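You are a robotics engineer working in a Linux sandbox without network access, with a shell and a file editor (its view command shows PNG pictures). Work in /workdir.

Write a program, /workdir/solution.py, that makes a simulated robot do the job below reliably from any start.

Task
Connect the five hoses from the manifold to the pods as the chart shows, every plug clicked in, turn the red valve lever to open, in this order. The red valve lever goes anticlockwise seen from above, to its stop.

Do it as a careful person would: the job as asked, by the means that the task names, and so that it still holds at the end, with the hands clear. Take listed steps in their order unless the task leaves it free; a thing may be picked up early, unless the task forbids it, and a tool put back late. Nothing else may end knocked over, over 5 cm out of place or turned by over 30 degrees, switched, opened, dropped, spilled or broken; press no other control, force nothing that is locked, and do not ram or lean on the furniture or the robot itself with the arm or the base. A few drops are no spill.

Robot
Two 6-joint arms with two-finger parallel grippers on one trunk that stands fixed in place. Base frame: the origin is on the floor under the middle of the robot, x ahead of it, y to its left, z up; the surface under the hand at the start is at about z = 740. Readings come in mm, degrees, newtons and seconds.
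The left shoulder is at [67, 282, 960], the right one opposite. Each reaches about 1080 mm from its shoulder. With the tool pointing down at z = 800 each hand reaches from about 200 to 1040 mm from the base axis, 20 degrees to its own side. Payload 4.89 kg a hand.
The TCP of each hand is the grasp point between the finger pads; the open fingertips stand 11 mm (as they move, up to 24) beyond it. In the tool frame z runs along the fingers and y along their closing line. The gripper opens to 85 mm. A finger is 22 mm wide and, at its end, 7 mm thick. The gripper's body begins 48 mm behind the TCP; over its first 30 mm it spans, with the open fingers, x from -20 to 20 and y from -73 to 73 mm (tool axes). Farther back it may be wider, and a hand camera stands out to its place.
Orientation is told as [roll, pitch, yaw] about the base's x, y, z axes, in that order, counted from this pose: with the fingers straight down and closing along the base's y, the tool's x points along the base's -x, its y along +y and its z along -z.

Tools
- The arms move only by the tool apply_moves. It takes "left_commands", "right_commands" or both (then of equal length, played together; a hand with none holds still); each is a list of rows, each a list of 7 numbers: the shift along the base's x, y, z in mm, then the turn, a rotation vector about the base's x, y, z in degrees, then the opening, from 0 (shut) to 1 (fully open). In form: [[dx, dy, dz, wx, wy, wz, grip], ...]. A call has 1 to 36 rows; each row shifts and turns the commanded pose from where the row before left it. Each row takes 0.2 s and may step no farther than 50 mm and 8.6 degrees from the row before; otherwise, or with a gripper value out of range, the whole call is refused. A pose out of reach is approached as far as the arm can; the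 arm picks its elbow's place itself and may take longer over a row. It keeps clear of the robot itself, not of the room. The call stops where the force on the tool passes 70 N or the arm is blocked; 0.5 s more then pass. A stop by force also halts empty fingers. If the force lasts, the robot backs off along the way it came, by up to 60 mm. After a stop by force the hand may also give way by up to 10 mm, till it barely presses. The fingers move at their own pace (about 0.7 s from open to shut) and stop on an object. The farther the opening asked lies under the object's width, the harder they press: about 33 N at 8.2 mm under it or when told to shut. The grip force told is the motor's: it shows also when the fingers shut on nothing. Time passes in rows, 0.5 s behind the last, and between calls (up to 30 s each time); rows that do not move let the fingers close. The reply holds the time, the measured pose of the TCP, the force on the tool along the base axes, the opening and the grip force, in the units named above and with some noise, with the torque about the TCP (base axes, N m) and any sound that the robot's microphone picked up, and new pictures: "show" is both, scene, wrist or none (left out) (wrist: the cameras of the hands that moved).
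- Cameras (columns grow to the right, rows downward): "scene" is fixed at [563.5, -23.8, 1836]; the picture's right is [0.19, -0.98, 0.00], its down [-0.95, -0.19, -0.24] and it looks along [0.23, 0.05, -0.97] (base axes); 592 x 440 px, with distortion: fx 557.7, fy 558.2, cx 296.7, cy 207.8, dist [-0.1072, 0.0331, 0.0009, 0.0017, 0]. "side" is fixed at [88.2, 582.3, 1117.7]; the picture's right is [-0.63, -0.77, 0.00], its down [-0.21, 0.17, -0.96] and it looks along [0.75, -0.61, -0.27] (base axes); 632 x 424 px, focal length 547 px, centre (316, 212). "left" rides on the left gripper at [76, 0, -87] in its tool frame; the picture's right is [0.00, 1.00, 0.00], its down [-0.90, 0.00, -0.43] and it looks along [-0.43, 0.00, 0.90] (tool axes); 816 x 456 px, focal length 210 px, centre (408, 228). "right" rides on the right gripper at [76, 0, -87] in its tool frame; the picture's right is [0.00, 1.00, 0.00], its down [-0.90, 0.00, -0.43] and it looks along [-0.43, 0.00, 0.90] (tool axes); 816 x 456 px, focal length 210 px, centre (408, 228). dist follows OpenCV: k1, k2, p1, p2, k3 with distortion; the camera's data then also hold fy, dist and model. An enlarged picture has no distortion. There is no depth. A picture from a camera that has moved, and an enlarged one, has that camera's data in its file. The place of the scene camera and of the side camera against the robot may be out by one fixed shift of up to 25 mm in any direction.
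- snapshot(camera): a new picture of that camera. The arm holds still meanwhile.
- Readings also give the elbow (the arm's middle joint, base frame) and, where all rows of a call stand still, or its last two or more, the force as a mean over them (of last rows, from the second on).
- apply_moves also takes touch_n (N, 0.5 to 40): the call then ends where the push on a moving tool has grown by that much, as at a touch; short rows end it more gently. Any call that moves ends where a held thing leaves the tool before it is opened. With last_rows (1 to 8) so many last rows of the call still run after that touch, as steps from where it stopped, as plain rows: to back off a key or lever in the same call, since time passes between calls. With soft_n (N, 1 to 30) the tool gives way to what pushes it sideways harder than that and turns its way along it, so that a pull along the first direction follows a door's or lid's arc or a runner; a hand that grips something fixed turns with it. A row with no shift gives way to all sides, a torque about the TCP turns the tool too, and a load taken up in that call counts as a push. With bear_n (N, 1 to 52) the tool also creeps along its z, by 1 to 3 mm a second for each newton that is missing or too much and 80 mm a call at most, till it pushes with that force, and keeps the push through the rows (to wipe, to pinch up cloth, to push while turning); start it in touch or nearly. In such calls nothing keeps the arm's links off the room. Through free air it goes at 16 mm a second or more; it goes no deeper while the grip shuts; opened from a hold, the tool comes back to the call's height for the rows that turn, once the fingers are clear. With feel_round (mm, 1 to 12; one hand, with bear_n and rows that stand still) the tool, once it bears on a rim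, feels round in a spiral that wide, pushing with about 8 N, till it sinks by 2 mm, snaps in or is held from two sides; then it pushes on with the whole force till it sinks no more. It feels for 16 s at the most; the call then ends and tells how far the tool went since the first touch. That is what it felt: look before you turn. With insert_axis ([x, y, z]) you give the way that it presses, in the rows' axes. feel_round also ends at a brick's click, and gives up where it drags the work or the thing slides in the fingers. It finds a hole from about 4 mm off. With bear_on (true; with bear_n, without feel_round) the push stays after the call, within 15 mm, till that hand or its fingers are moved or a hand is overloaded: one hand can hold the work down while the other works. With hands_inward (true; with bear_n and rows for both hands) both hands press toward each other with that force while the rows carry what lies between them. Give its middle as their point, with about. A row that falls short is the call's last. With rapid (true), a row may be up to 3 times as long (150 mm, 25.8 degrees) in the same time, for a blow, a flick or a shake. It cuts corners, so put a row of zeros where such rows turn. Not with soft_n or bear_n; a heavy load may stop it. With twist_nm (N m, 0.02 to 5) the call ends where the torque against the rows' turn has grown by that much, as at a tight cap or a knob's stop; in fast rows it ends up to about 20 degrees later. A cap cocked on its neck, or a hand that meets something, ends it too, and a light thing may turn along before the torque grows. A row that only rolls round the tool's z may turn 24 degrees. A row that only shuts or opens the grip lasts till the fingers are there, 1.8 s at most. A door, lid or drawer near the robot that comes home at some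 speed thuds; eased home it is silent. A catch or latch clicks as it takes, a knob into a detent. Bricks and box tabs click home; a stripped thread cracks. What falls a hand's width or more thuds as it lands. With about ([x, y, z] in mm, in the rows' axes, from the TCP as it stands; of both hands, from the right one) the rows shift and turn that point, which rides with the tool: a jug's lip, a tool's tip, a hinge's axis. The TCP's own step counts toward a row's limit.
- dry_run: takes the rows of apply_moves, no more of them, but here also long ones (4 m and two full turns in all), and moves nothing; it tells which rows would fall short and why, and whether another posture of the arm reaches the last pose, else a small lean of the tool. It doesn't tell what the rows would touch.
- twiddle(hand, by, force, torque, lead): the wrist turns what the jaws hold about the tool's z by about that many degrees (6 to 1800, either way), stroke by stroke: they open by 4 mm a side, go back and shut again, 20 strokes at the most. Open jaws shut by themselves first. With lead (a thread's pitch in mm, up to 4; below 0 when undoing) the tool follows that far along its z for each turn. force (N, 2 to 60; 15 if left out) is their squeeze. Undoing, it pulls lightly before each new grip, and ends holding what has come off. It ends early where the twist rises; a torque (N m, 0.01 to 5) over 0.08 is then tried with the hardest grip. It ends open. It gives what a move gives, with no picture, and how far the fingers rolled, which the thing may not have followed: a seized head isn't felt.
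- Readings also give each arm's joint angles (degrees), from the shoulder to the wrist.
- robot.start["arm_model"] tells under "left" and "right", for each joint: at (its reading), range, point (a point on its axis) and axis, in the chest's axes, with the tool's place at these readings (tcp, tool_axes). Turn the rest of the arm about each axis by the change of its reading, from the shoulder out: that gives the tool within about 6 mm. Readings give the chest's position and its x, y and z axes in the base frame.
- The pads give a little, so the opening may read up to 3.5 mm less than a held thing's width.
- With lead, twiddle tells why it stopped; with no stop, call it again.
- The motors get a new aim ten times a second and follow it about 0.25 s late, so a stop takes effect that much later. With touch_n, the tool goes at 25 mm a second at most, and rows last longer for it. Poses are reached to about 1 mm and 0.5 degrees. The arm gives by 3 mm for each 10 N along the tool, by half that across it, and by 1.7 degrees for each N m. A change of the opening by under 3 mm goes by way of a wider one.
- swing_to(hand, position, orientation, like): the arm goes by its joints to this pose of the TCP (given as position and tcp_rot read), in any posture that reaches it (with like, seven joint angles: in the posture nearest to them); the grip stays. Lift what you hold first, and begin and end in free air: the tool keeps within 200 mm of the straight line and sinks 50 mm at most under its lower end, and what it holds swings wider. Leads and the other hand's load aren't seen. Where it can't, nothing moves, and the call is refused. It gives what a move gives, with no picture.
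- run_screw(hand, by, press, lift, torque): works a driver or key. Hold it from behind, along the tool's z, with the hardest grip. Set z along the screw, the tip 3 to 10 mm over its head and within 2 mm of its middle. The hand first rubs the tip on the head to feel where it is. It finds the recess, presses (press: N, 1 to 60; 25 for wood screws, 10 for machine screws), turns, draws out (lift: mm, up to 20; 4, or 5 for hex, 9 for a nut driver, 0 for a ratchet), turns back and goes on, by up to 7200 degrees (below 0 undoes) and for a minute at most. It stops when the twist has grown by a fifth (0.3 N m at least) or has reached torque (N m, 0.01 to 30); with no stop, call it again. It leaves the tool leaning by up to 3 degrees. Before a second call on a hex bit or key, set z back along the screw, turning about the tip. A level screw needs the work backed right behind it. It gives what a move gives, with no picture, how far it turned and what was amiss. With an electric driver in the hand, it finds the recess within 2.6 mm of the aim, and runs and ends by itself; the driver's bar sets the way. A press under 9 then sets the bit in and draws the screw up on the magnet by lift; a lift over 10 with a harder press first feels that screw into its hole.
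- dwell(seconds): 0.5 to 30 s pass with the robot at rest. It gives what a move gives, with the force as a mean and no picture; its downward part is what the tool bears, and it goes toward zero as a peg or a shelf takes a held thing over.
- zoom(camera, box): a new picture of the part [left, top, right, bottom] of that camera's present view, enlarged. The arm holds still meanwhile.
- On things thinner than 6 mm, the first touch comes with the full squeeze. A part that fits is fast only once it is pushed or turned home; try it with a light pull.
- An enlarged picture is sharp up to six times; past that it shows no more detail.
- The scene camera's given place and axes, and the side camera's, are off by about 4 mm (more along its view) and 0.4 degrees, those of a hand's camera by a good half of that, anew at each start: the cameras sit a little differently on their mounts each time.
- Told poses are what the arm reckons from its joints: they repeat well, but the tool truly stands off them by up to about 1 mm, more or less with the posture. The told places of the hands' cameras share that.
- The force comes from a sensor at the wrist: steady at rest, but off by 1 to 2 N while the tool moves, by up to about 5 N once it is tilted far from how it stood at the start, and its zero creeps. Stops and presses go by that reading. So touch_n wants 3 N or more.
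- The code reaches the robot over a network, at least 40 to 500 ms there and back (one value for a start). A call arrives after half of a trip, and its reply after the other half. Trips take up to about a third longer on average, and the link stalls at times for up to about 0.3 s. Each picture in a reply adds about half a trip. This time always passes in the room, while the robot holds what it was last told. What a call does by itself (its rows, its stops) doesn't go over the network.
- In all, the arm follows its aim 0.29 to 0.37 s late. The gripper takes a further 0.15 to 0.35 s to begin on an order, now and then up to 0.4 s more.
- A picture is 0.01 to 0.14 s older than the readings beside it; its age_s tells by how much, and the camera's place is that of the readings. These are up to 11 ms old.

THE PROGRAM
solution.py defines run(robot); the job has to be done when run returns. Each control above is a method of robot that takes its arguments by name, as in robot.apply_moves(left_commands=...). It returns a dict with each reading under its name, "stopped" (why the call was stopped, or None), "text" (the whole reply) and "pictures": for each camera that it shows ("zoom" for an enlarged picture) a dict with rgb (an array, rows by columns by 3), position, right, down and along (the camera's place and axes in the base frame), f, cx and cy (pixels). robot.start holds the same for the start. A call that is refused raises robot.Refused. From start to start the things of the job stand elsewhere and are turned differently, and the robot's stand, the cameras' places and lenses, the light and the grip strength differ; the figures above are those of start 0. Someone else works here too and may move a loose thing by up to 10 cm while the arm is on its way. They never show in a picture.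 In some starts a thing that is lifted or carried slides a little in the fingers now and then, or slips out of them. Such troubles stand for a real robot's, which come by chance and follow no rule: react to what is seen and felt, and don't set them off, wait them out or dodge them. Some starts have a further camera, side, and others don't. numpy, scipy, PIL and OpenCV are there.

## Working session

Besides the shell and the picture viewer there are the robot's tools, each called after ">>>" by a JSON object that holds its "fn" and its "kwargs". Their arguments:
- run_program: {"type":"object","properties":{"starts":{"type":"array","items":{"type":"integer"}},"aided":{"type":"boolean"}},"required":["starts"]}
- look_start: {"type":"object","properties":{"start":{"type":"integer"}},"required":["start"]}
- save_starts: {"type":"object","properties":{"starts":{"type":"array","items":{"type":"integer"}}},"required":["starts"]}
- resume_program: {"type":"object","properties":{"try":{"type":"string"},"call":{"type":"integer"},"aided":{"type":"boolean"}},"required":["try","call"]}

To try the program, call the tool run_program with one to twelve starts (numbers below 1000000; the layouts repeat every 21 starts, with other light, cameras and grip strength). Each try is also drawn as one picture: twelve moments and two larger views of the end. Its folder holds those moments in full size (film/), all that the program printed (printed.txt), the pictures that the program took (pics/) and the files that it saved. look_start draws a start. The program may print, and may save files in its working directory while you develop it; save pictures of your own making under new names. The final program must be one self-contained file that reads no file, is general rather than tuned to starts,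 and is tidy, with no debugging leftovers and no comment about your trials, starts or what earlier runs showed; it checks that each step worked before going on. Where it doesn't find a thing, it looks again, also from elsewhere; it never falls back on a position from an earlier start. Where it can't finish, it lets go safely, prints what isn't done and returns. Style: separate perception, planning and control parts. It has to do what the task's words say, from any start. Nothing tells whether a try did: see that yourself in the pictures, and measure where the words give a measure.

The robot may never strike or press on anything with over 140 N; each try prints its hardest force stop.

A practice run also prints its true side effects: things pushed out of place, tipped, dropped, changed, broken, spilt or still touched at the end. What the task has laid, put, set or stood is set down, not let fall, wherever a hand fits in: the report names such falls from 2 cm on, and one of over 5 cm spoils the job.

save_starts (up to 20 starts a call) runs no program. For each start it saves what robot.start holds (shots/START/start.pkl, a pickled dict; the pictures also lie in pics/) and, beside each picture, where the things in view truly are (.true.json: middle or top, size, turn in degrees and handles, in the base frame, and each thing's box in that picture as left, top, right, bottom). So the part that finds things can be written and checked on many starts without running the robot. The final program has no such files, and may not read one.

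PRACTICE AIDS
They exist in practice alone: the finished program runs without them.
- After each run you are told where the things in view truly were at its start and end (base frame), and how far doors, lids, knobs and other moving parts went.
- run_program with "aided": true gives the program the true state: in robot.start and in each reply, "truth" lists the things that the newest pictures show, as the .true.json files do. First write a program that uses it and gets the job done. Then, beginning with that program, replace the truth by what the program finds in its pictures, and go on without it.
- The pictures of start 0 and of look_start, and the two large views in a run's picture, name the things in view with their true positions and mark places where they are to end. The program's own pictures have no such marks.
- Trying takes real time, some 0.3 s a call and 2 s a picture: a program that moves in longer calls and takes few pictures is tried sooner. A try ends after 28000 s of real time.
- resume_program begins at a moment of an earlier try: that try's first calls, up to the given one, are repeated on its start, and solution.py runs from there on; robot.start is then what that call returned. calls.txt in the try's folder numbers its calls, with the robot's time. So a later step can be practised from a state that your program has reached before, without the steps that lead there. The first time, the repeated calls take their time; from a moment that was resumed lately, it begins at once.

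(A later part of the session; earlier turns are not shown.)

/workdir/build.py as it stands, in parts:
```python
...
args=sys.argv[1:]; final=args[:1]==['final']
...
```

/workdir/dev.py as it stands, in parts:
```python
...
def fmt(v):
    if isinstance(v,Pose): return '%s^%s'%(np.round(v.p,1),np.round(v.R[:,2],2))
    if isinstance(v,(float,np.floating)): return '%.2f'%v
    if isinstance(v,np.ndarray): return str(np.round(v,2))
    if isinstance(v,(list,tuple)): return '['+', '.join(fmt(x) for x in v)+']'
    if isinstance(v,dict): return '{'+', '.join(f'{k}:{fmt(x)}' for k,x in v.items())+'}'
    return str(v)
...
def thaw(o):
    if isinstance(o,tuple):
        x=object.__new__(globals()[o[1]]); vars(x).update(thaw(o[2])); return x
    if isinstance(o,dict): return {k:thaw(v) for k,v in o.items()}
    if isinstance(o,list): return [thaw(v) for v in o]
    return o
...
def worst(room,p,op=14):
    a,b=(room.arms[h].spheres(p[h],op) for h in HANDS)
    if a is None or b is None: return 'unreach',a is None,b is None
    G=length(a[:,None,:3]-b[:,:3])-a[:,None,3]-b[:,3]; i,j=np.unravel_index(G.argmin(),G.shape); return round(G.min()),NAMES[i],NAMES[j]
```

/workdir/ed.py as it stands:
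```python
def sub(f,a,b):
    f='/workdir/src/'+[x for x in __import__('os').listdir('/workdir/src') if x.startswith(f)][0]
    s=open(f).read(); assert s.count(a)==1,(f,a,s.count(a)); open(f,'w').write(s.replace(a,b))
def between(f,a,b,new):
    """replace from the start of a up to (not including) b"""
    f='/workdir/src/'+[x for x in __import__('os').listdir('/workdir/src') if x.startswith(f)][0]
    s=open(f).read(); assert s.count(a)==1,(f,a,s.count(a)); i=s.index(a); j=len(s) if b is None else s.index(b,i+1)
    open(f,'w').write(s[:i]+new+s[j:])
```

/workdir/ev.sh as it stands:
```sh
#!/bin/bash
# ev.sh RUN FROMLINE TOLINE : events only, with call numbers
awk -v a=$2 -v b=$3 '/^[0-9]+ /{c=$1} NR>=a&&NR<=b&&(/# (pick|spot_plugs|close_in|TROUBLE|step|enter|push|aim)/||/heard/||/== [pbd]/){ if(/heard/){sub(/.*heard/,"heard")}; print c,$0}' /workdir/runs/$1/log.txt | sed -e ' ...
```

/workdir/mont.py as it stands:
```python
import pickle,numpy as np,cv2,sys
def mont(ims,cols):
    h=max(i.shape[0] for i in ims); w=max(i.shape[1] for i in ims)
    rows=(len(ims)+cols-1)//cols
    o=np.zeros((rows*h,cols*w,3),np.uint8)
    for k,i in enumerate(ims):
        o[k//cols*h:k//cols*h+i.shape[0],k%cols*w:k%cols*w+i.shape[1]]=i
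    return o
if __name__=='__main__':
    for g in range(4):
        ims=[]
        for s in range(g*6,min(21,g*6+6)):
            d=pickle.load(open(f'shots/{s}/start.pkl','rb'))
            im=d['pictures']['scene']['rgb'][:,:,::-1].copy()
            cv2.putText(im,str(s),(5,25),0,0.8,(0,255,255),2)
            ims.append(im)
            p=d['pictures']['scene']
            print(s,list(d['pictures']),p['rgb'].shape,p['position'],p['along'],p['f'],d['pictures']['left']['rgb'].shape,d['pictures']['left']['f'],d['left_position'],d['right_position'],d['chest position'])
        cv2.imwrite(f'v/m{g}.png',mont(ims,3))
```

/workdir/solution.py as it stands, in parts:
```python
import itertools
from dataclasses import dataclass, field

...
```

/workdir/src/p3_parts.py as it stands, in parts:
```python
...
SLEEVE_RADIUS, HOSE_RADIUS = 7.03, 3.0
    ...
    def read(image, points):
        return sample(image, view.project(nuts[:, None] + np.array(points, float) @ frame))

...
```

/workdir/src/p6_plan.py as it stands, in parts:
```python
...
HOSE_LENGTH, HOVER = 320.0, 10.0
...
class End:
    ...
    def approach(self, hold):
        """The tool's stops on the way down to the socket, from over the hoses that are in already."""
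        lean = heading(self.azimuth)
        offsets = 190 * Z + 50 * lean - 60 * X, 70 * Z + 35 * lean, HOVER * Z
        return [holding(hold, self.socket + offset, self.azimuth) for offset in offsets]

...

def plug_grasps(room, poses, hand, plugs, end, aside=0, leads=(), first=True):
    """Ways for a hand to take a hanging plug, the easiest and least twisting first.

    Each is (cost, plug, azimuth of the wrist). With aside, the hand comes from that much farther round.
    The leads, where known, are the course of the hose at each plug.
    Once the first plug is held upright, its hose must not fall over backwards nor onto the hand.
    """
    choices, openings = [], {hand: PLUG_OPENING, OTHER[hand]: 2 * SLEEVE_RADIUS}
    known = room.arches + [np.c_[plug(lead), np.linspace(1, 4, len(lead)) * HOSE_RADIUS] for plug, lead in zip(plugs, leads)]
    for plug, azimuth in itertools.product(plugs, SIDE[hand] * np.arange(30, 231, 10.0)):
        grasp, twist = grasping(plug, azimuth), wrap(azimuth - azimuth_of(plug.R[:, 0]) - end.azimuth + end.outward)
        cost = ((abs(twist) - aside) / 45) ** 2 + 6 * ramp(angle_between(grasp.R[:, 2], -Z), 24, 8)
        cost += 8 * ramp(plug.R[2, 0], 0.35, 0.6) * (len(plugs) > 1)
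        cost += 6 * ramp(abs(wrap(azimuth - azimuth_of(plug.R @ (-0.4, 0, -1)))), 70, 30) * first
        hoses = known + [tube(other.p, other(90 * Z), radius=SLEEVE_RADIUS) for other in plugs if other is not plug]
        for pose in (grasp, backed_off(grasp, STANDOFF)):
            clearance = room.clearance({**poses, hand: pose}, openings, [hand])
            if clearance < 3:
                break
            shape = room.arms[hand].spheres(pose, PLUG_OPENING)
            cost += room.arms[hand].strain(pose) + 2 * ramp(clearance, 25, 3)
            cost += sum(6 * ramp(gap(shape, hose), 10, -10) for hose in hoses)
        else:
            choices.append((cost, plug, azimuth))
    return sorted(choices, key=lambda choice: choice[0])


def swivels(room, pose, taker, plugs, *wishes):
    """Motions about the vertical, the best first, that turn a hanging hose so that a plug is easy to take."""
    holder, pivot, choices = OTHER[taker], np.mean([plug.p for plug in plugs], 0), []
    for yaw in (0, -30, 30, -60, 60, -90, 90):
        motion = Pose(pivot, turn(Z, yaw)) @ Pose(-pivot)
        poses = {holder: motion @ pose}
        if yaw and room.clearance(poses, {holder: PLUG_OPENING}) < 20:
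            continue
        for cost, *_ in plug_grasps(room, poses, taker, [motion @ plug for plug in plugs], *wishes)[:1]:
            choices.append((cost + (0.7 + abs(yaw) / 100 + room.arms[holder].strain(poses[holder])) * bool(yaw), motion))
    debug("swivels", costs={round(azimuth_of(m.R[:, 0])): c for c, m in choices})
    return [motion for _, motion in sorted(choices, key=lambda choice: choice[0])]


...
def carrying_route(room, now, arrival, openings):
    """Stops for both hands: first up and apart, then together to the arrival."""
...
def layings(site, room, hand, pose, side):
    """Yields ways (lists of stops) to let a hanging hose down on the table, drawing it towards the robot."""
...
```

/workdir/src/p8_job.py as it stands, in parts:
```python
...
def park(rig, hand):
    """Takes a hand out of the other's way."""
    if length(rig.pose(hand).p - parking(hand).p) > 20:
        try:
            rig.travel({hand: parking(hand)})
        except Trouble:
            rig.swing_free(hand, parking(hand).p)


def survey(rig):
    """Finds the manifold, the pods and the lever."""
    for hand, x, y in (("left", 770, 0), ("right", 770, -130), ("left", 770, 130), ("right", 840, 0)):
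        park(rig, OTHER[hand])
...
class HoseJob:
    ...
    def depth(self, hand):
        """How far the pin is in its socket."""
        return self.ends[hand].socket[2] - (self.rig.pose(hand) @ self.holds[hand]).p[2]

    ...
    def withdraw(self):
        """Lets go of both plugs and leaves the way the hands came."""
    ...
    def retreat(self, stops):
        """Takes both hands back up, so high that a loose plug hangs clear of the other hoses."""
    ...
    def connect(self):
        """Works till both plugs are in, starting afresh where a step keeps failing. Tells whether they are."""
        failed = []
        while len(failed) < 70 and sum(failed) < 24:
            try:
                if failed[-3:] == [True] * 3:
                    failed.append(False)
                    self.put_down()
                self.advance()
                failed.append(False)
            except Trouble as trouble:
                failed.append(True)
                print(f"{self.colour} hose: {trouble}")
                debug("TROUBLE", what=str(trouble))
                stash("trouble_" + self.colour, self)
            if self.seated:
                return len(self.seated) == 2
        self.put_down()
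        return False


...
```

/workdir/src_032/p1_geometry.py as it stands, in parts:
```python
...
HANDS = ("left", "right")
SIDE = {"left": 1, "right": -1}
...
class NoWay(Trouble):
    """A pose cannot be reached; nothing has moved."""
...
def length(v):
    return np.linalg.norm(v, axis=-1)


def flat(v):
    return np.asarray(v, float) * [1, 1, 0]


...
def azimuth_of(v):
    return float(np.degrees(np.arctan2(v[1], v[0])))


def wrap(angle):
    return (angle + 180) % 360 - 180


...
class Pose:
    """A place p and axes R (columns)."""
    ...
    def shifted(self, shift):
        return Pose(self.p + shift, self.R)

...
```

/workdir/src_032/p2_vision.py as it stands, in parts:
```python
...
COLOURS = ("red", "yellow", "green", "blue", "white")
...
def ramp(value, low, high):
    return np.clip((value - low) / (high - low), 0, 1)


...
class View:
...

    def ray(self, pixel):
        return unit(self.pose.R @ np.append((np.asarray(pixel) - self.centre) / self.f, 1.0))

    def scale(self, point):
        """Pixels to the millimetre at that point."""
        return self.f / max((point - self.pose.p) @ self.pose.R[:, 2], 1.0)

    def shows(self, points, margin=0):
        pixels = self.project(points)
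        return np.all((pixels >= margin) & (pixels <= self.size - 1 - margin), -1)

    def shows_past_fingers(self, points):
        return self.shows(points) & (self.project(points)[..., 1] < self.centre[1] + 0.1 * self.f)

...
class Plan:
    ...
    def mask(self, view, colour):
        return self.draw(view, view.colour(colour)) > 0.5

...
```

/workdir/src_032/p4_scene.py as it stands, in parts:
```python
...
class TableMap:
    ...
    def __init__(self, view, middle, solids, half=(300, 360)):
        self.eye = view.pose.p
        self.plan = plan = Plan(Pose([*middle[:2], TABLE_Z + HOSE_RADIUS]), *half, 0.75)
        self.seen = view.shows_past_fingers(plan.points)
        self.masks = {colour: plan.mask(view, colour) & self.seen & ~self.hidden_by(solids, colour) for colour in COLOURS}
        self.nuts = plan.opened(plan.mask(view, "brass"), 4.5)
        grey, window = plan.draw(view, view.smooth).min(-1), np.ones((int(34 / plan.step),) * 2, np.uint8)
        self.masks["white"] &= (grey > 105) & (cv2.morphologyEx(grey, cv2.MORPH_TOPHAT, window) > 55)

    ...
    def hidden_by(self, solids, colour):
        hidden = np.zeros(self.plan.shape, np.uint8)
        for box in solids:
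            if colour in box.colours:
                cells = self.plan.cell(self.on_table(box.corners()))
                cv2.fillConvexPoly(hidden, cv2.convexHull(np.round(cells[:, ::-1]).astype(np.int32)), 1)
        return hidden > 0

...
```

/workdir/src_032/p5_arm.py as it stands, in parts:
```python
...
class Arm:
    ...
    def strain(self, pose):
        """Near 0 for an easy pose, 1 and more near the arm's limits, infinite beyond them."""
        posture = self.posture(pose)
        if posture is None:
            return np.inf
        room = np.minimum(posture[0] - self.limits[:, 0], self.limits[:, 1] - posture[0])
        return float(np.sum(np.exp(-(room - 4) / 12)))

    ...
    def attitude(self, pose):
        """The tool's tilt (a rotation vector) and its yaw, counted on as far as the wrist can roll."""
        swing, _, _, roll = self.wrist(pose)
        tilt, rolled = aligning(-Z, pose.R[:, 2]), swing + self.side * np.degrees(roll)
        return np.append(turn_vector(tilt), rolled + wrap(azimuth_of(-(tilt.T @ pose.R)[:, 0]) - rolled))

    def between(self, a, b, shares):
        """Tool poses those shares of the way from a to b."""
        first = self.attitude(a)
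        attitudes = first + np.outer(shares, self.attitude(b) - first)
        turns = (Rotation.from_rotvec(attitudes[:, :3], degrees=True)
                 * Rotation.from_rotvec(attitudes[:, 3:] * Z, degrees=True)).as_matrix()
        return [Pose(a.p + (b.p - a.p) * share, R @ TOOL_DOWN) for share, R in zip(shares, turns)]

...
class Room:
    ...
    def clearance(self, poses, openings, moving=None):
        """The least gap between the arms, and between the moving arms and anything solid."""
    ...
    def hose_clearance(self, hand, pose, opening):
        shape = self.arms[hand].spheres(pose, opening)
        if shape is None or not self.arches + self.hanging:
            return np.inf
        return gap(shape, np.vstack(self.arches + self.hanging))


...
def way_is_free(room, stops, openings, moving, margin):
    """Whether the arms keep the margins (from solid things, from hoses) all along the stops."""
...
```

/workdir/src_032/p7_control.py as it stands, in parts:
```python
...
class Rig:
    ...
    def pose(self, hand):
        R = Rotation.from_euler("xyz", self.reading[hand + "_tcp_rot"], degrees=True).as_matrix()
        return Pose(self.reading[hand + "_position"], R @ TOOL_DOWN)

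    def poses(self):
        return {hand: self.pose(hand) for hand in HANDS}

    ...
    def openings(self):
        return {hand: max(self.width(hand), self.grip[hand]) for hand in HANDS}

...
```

```bash
cd /workdir && grep "# \(touch\|enter\|push\|pull\|straighten\|TROUBLE\)\|zoom" runs/036_start98/log.txt | sed 's/zoom.*//' | tr -s ' ' | tr '\n' ' '
```

```text
 # TROUBLE what=a move fell short (stopped in row 7 (left hand): the held thing left the tool; the commanded pose is now the measured one) 357  361  362  363  367  368  372  375   # TROUBLE what=no free way to the sockets  # TROUBLE what=no free way to the sockets  # TROUBLE what=no free way to the sockets 390  392  394  396  398  410  411  412  415  416  419  422  425  426  428   # TROUBLE what=a plug was lost from view 429  432  433  435  437  440  443  446  451   # touch depth=0.67 455   # straighten plug=[900.8 204.5 778.9]^[0.02 0.03 1. ]  # enter depth=8.00 457   # touch depth=1.78 461   # straighten plug=[792.1 164.3 777.1]^[-0.02 0.02 1. ]  # enter depth=8.50  # push clicked=True depth=13.60  # pull depth=13.51  # push clicked=False depth=9.34 466   # straighten plug=[792. 164.5 776.2]^[-0.01 0.02 1. ] 472   # touch depth=0.54 476   # straighten plug=[791.4 164.2 776.3]^[-0.01 0.01 1. ]  # enter depth=9.28  # push clicked=True depth=14.80  # pull depth=14.68 
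```

```bash
cd /workdir && ./ev.sh 036_start98 1 110 150; ls runs/036_start98/s*.pkl | xargs -n1 basename | tr '\n' ' '; python3 - <<'EOF'
from dev import *
job,=thaw(pickle.load(open(sorted(glob.glob('runs/036_start98/s375*'))[0],'rb')))
rig=job.rig; room=rig.room; now=rig.poses(); op=rig.openings()
stops = [dict(zip(HANDS, stop)) for stop in zip(*(job.ends[h].approach(job.holds[h]) for h in HANDS))]
for h in HANDS: print(h,fmt(now[h]),room.arms[h].attitude(now[h]),fmt(stops[0][h]),room.arms[h].attitude(stops[0][h]),job.ends[h].azimuth)
print(room.clearance(now,op),room.clearance(stops[0],op),worst(room,now))
arrival=stops[0]
away = flat(np.mean([now[hand].p - arrival[hand].p for hand in HANDS], 0))
for share,part in itertools.product((1,.5,0),(.5,.25,1)):
    first = {h: room.arms[h].between(now[h], arrival[h].shifted(share * away), [part])[0] for h in HANDS}
    first = {hand: pose.shifted((arrival[hand].p[2] - pose.p[2]) * Z) for hand, pose in first.items()}
    out=[]
    for a,b in ((now,first),(first,arrival)):
        S=[dict(zip(HANDS,s)) for s in zip(*(room.arms[h].between(a[h],b[h],np.linspace(0,1,10)) for h in HANDS))]
        c=[room.clearance(s,op) for s in S]; i=int(np.argmin(c))
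        out.append((round(max(c[i],-999)),i,worst(room,S[i]),round(min(room.hose_clearance(h,s[h],14) for s in S for h in HANDS))))
    print(share,part,out)
EOF
```

```text
step twists={left:3.18, right:103}
 == both_red
354!a move fell short (stopped in row 7 (left hand): the held thing left the tool; the commanded pose is now the measured one)
356step twists={right:103}
362spot_plugs plugs=[[ 667 -2. 1050]^[-0. -0. 1.], [612 -5.2 990]^[0.59 0.13 0.8 ]]
368spot_plugs plugs=[[ 727 -211 989]^[ 0. -0. 1.], [ 692 -164 929]^[ 0.42 -0.45 0.79]]
371close_in azimuth=170 twist=71
375step twists={right:68, left:68}
375 == both_red
376!no free way to the sockets
376step twists={right:68, left:68}
376 == both_red
377!no free way to the sockets
377step twists={right:68, left:68}
377 == both_red
377!no free way to the sockets
387step twists={}
396pick pose=[ 849 -100 790 ]^[ 0. 0. -1.] bend=[886 -87 775 ] ends=[ 804 -167 743 ] opening=17
408 == picked_red
408step twists={} giver=right
s349_both_red.pkl s354_trouble_red.pkl s375_both_red.pkl s376_both_red.pkl s376_trouble_red.pkl s377_both_red.pkl s377_trouble_red.pkl s408_picked_red.pkl s428_trouble_red.pkl s446_both_red.pkl s482_done_red.pkl left [ 660.5 -182.5  963.4]^[ 0.89  0.17 -0.42] [ 12.36 -63.89   0.   -20.61] [ 840.4  263.3 1025.1]^[-0.   -0.58 -0.81] [-35.6    0.25   0.   -89.9 ] 90
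right [ 640.3 -187.4 1039.5]^[ 0.3  -0.52 -0.8 ] [-32.11 -18.59   0.   -60.07] [ 668.3  165.1 1025.2]^[ 0.6  0.  -0.8] [  0.22 -37.17   0.    -0.08] -180
5.3920742954693 61.79075857000453 (13, 'body', 'f')
1 0.5 [(-103, 7, (-95, 'wrist', 'body'), 169), (-56, 0, (-48, 'wrist', 'wrist'), 67)]
1 0.25 [(-88, 8, (-80, 'wrist', 'k'), 171), (-100, 1, (-92, 'wrist', 'wrist'), 67)]
1 1 [(-86, 3, (-78, 'wrist', 'body'), 120), (62, 9, (70, 'elbI', 'wrist'), 66)]
0.5 0.5 [(-103, 7, (-95, 'wrist', 'body'), 103), (-56, 0, (-48, 'wrist', 'wrist'), 67)]
0.5 0.25 [(-87, 8, (-79, 'wrist', 'k'), 148), (-100, 1, (-92, 'wrist', 'wrist'), 68)]
0.5 1 [(-86, 3, (-78, 'wrist', 'body'), 64), (62, 9, (70, 'elbI', 'wrist'), 63)]
0 0.5 [(-103, 7, (-95, 'wrist', 'body'), 78), (-61, 0, (-53, 'w', 'wrist'), 67)]
0 0.25 [(-85, 8, (-77, 'wrist', 'k'), 116), (-100, 1, (-92, 'wrist', 'wrist'), 67)]
0 1 [(-86, 3, (-78, 'wrist', 'body'), 48), (62, 0, (70, 'elbI', 'wrist'), 95)]
```

```bash
cd /workdir && python3 - <<'EOF'
from ed import *
between('p6','def carrying_route(','def layings(','''def carrying_route(room, now, arrival, openings):
    """Stops for both hands: first apart and up, then together to the arrival."""
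    away = flat(np.mean([now[hand].p - arrival[hand].p for hand in HANDS], 0))
    slack = np.clip((0.7 * HOSE_LENGTH - length(now["left"].p - now["right"].p)) / 2, 10, 70)
    for spread, margin, share, part, lift in itertools.product((0, slack), (12, -5), (1, 0.5, 0), (0.5, 0.25, 1), (0, 60)):
        apart = {hand: now[hand].shifted(SIDE[hand] * spread * Y) for hand in HANDS}
        raised = {h: room.arms[h].between(apart[h], arrival[h].shifted(share * away), [part])[0] for h in HANDS}
        raised = {hand: pose.shifted((arrival[hand].p[2] + lift - pose.p[2]) * Z) for hand, pose in raised.items()}
        stops = [apart] * bool(spread) + [raised, arrival]
        margins = (min(margin, *(room.clearance(poses, openings) - 2 for poses in (now, arrival))),
                   min(30, *(room.hose_clearance(hand, now[hand], openings[hand]) - 3 for hand in HANDS)))
        if way_is_free(room, [now] + stops, openings, HANDS, margins):
            return stops
    raise NoWay("no free way to the sockets")


''')
EOF
python3 - <<'EOF'
from dev import *
import time
job,=thaw(pickle.load(open(sorted(glob.glob('runs/036_start98/s375*'))[0],'rb')))
rig=job.rig; room=rig.room; now=rig.poses(); op=rig.openings()
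stops = [dict(zip(HANDS, stop)) for stop in zip(*(job.ends[h].approach(job.holds[h]) for h in HANDS))]
t=time.time(); print(fmt(carrying_route(room,now,stops[0],op)),time.time()-t)
EOF
cat mock.py | head -30; cat build.py
```

```text
# kinematic mock: python3 mock.py [layouts...] ; env J=jitter mm, V=1 verbose, ROT=random heading
import dev,json,os,copy,time
from dev import *
VERB[0]=bool(os.environ.get('V')); J=float(os.environ.get('J',0)); rng=np.random.default_rng(int(os.environ.get('SEED',0)))
rig0,site0,links=ST('024_start7','known')
class Robot:
    class Refused(Exception): pass
    def __init__(s): s.p={h:parking(h) for h in HANDS}; s.w=dict.fromkeys(HANDS,85.); s.t=0; s.job=None; s.low={}
    def reply(s,stopped=None,**k):
        r=dict(stopped=stopped,time=s.t,**k)
        for h in HANDS:
            r[h+'_position']=s.p[h].p; r[h+'_tcp_rot']=Rotation.from_matrix(s.p[h].R@TOOL_DOWN).as_euler('xyz',degrees=True); r[h+'_width']=s.w[h]; r[h+'_contact_force']=np.zeros(3)
        return r
    def dwell(s,seconds): return s.reply()
    def apply_moves(s,touch_n=None,**kw):
        rows={h:kw[h+'_commands'] for h in HANDS if h+'_commands' in kw}; n=len(list(rows.values())[0]); assert 1<=n<=36 and all(len(r)==n for r in rows.values())
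        s.t+=n*.2+.8
        f=sys._getframe(1); names=[]
        while f: names.append(f.f_code.co_name); f=f.f_back
        who=[x for x in names if x not in('command','play','glide','move','travel','travel_to_any','shift','visit','tour','open_to')][0]
        for i in range(n):
            for h,R in rows.items():
                r=np.array(R[i]); assert length(r[:3])<=50 and length(r[3:6])<=8.6 and 0<=r[6]<=1,r
                s.p[h]=Pose(s.p[h].p+r[:3],Rotation.from_rotvec(r[3:6],degrees=True).as_matrix()@s.p[h].R)
                if r[6]>0: s.w[h]=r[6]*85
                elif who in('pinch','take_plug','open_valve','push_lever') and (who!='pinch' or not r[:3].any()): s.w[h]={'pinch':5.5,'take_plug':14.4}.get(who,0)
                if touch_n:
                    if who=='pinch' and s.p[h].p[2]<764: s.p[h].p[2]=763.5; return s.reply('touch')
                    if who=='clicks_in':
                        d=s.job.depth(h)
import sys,glob,re
# build.py [final] [extra files...]
args=sys.argv[1:]; final=args[:1]==['final']
src=''.join(open(f).read() for f in sorted(glob.glob('/workdir/src/p*.py')))
if final:
    src=''.join(l for l in src.splitlines(True) if not re.match(r'\s*(debug|stash)\(',l)).rstrip()+'\n'
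else:
    for a in args: src+='\n'+open(a).read()
    src+=open('/workdir/src/dbg.py').read()
compile(src,'solution.py','exec'); open('/workdir/solution.py','w').write(src)Traceback (most recent call last):
  File "<stdin>", line 6, in <module>
  File "/workdir/src/p6_plan.py", line 321, in carrying_route
    raise NoWay("no free way to the sockets")
dev.NoWay: no free way to the sockets
```

```bash
cd /workdir && python3 - <<'EOF'
from dev import *
job,=thaw(pickle.load(open(sorted(glob.glob('runs/036_start98/s375*'))[0],'rb')))
rig=job.rig; room=rig.room; now=rig.poses(); op=rig.openings()
arrival = [dict(zip(HANDS, stop)) for stop in zip(*(job.ends[h].approach(job.holds[h]) for h in HANDS))][0]
away = flat(np.mean([now[hand].p - arrival[hand].p for hand in HANDS], 0))
def low(a,b):
    S=[dict(zip(HANDS,s)) for s in zip(*(room.arms[h].between(a[h],b[h],np.linspace(0,1,10)) for h in HANDS))]
    return round(max(-999,min(room.clearance(s,op) for s in S)))
for spread,pl,pr in itertools.product((0,60),(0,.5,1),(0,.5,1)):
    ap={h:Pose(now[h].p+SIDE[h]*spread*Y,room.arms[h].between(now[h],arrival[h],[p])[0].R) for h,p in zip(HANDS,(pl,pr))}
    up={h:arrival[h].shifted(away) for h in HANDS}
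    print(spread,pl,pr,low(now,ap),low(ap,up),low(up,arrival),end=' | ')
EOF
```

```text
0 0 0 5 -86 62 | 0 0 0.5 3 -90 62 | 0 0 1 -31 -65 62 | 0 0.5 0 -63 -96 62 | 0 0.5 0.5 -81 -82 62 | 0 0.5 1 -73 -63 62 | 0 1 0 -101 -32 62 | 0 1 0.5 -90 -26 62 | 0 1 1 -87 -9 62 | 60 0 0 -9 -55 62 | 60 0 0.5 -15 -25 62 | 60 0 1 -22 -4 62 | 60 0.5 0 -63 -56 62 | 60 0.5 0.5 -56 -10 62 | 60 0.5 1 -53 39 62 | 60 1 0 -78 37 62 | 60 1 0.5 -63 73 62 | 60 1 1 -60 85 62 | 
```

```bash
cd /workdir && python3 - <<'EOF'
from ed import *
s=open('src_032/p6_plan.py').read()
between('p6','def carrying_route(','def layings(',s[s.index('def carrying_route('):s.index('def layings(')])
sub('p6','''        cost += 6 * ramp(abs(wrap(azimuth - azimuth_of(plug.R @ (-0.4, 0, -1)))), 70, 30) * first
''','''        if first:
            cost += 6 * ramp(abs(wrap(azimuth - azimuth_of(plug.R @ (-0.4, 0, -1)))), 70, 30)
        else:
            cost += 8 * ramp(wrists_apart({**poses, hand: grasp}), 40, 10)
''')
sub('p6','''def plug_grasps(''','''def wrists_apart(poses):
    """The angle between the ways that the wrists lean, on the robot's side; below 0 where they are crossed."""
    return sum(SIDE[hand] * -azimuth_of(poses[hand].R[:, 2]) for hand in HANDS)


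def plug_grasps(''')
sub('p8','''        except Trouble:
            if self.seated:
                self.withdraw()
            else:
                self.retreat(stops)
            raise
''','''        except Trouble as trouble:
            if self.seated:
                self.withdraw()
            elif isinstance(trouble, NoWay):
                self.doubtful.append(list(self.holds)[-1])
            else:
                self.retreat(stops)
            raise
''')
EOF
python3 - <<'EOF'
from dev import *
job,=thaw(pickle.load(open(sorted(glob.glob('runs/036_start98/s375*'))[0],'rb')))
print(wrists_apart(job.rig.poses()))
print([round(wrists_apart(thaw(pickle.load(open(f,'rb')))[0].rig.poses())) for f in glob.glob('runs/03[0-3]*/s*both*')])
EOF
timeout 570 python3 mock.py 6 8 9 14 19 2>&1 | tail -12 | cut -c1-200
```

```text
-70.88156628000226
[74, 113, 106, 94, 73, 209, 115, 108, 77, 79, 79, 116, 131, 98, 108, 133, 113, 123, 131, 78, 88, 106, 86, 99, 77, 80, 103, 102, 105, 102, 102, 102, 159, 102, 102, 165, 102, 103, 102, 146, 103, 102, 102, 102, 103, 89, 102, 102, 123, 98, 116, 101, 123, 140, 103, 102, 105, 107, 94, 101, 116, 133, 98, 137, 59, 106, 67, 55, 68, 67, 96, 68, 60, 60, 59, 91, 59, 89, 59, 219, 59, 68, 67, 90, 59, 113, 106, 62, 163, 106, 98, 109, 86, 123, 125, 89, 96, 98, 106, 106, 99, 96, 121, 123, 105, 102, 161, 122, 78]
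6 0.0 t542 red b76 a72   
8 -100.0 t500 blue b41 a72    | red b6 a72   
9 0.0 t522 
14 100.0 t562 red b113 a72   
19 -50.0 t502 blue b24 a72 {c:let_go: -999, c:take_second_plug: -999}  
```

```bash
cd /workdir && python3 - <<'EOF'
from ed import *
sub('p1','''import itertools
from dataclasses''','''"""Connects five hoses from a manifold to five pods as a chart shows, then opens the valve.

The hand cameras find the manifold, the pods, the lever and the chart, and read the chart. For each
hose, one hand lifts it by its tube, each hand takes one of the hanging plugs, and both plugs are
pushed in till they click and tried with a light pull. Once all ten plugs are seen in their sockets,
the lever is pushed round to its stop.
"""
import itertools
from dataclasses''')
EOF
python3 build.py final; awk 'length>120{print FILENAME":"FNR": "length}' src/p*.py | while IFS=: read f n l; do sed -n "${n}p" $f | grep -v '^ *debug(' | sed "s|^|${f:4:2}:$n |"; done; python3 -m pyflakes solution.py 2>&1 | head; python3 - <<'EOF'
import re,ast,collections
s=open('/workdir/solution.py').read(); t=ast.parse(s)
words=collections.Counter(re.findall(r'\w+',s))
print('once:',[n.name for n in ast.walk(t) if isinstance(n,(ast.FunctionDef,ast.ClassDef)) and words[n.name]<2],[w for w in words if w.isupper() and len(w)>2 and words[w]<2])
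for f in ast.walk(t):
    if isinstance(f,ast.FunctionDef):
        st={n.id for n in ast.walk(f) if isinstance(n,ast.Name) and isinstance(n.ctx,ast.Store)}|{a.arg for a in f.args.args}
        ld={n.id for n in ast.walk(f) if isinstance(n,ast.Name) and isinstance(n.ctx,ast.Load)}
        if st-ld-{'_','self'}: print(f.name,st-ld-{'_','self'})
attrs={n.attr for n in ast.walk(t) if isinstance(n,ast.Attribute) and isinstance(n.ctx,ast.Load)}
print([m.name for c in t.body if isinstance(c,ast.ClassDef) for m in c.body if isinstance(m,ast.FunctionDef) and m.name not in attrs and '__' not in m.name])
EOF
```

```text
p4:195         self.masks = {colour: plan.mask(view, colour) & self.seen & ~self.hidden_by(solids, colour) for colour in COLOURS}
p4:248     agreement = sum(table.read(cv2.GaussianBlur(table.masks[colour].astype(np.float32), (0, 0), 2.5).clip(0, 0.85), raised)
p4:268     frames, free, free_of_others = np.stack([tangents, np.cross(Z, tangents)], 1), plan.depth(~(others | own)), plan.depth(~others)
p6:233     known = room.arches + [np.c_[plug(lead), np.linspace(1, 4, len(lead)) * HOSE_RADIUS] for plug, lead in zip(plugs, leads)]
p6:264             choices.append((cost + (0.7 + abs(yaw) / 100 + room.arms[holder].strain(poses[holder])) * bool(yaw), motion))
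p8:68             taken = [view for view in views.values() if view.shows(place, 22 * view.scale(place)) and view.scale(place) > 3]
python3.13: No module named pyflakes
once: ['run', '__matmul__', '__call__', 'ray'] ['BORDER_CONSTANT', 'INTER_LINEAR', 'DIST_L2', 'DIST_MASK_PRECISE', 'INTER_AREA', 'MORPH_TOPHAT']
['ray']
```

```bash
cd /workdir && python3 - <<'EOF'
from ed import *
between('p2','    def ray(self, pixel):','    def scale(','')
sub('p4','''        self.seen = view.shows_past_fingers(plan.points)
        self.masks = {colour: plan.mask(view, colour) & self.seen & ~self.hidden_by(solids, colour) for colour in COLOURS}
''','''        seen = view.shows_past_fingers(plan.points)
        self.masks = {colour: plan.mask(view, colour) & seen & ~self.hidden_by(solids, colour) for colour in COLOURS}
''')
sub('p4','''    agreement = sum(table.read(cv2.GaussianBlur(table.masks[colour].astype(np.float32), (0, 0), 2.5).clip(0, 0.85), raised)
                    for table in others)
''','''    blurred = [cv2.GaussianBlur(table.masks[colour].astype(np.float32), (0, 0), 2.5) for table in others]
    agreement = sum(table.read(mask.clip(0, 0.85), raised) for table, mask in zip(others, blurred))
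''')
sub('p4','''    frames, free, free_of_others = np.stack([tangents, np.cross(Z, tangents)], 1), plan.depth(~(others | own)), plan.depth(~others)
''','''    frames = np.stack([tangents, np.cross(Z, tangents)], 1)
    free, free_of_others = plan.depth(~(others | own)), plan.depth(~others)
''')
sub('p6','''    known = room.arches + [np.c_[plug(lead), np.linspace(1, 4, len(lead)) * HOSE_RADIUS] for plug, lead in zip(plugs, leads)]
''','''    known = room.arches + [np.c_[plug(lead), np.linspace(1, 4, len(lead)) * HOSE_RADIUS]
                           for plug, lead in zip(plugs, leads)]
''')
sub('p6','''        for cost, *_ in plug_grasps(room, poses, taker, [motion @ plug for plug in plugs], *wishes)[:1]:
            choices.append((cost + (0.7 + abs(yaw) / 100 + room.arms[holder].strain(poses[holder])) * bool(yaw), motion))
''','''        effort = 0.7 + abs(yaw) / 100 + room.arms[holder].strain(poses[holder]) if yaw else 0
        for cost, *_ in plug_grasps(room, poses, taker, [motion @ plug for plug in plugs], *wishes)[:1]:
            choices.append((cost + effort, motion))
''')
sub('p8','''            taken = [view for view in views.values() if view.shows(place, 22 * view.scale(place)) and view.scale(place) > 3]
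''','''            taken = [view for view in views.values()
                     if view.scale(place) > 3 and view.shows(place, 22 * view.scale(place))]
''')
EOF
grep -n "\.seen" src/*.py; python3 build.py
```

```text
(no output)
```

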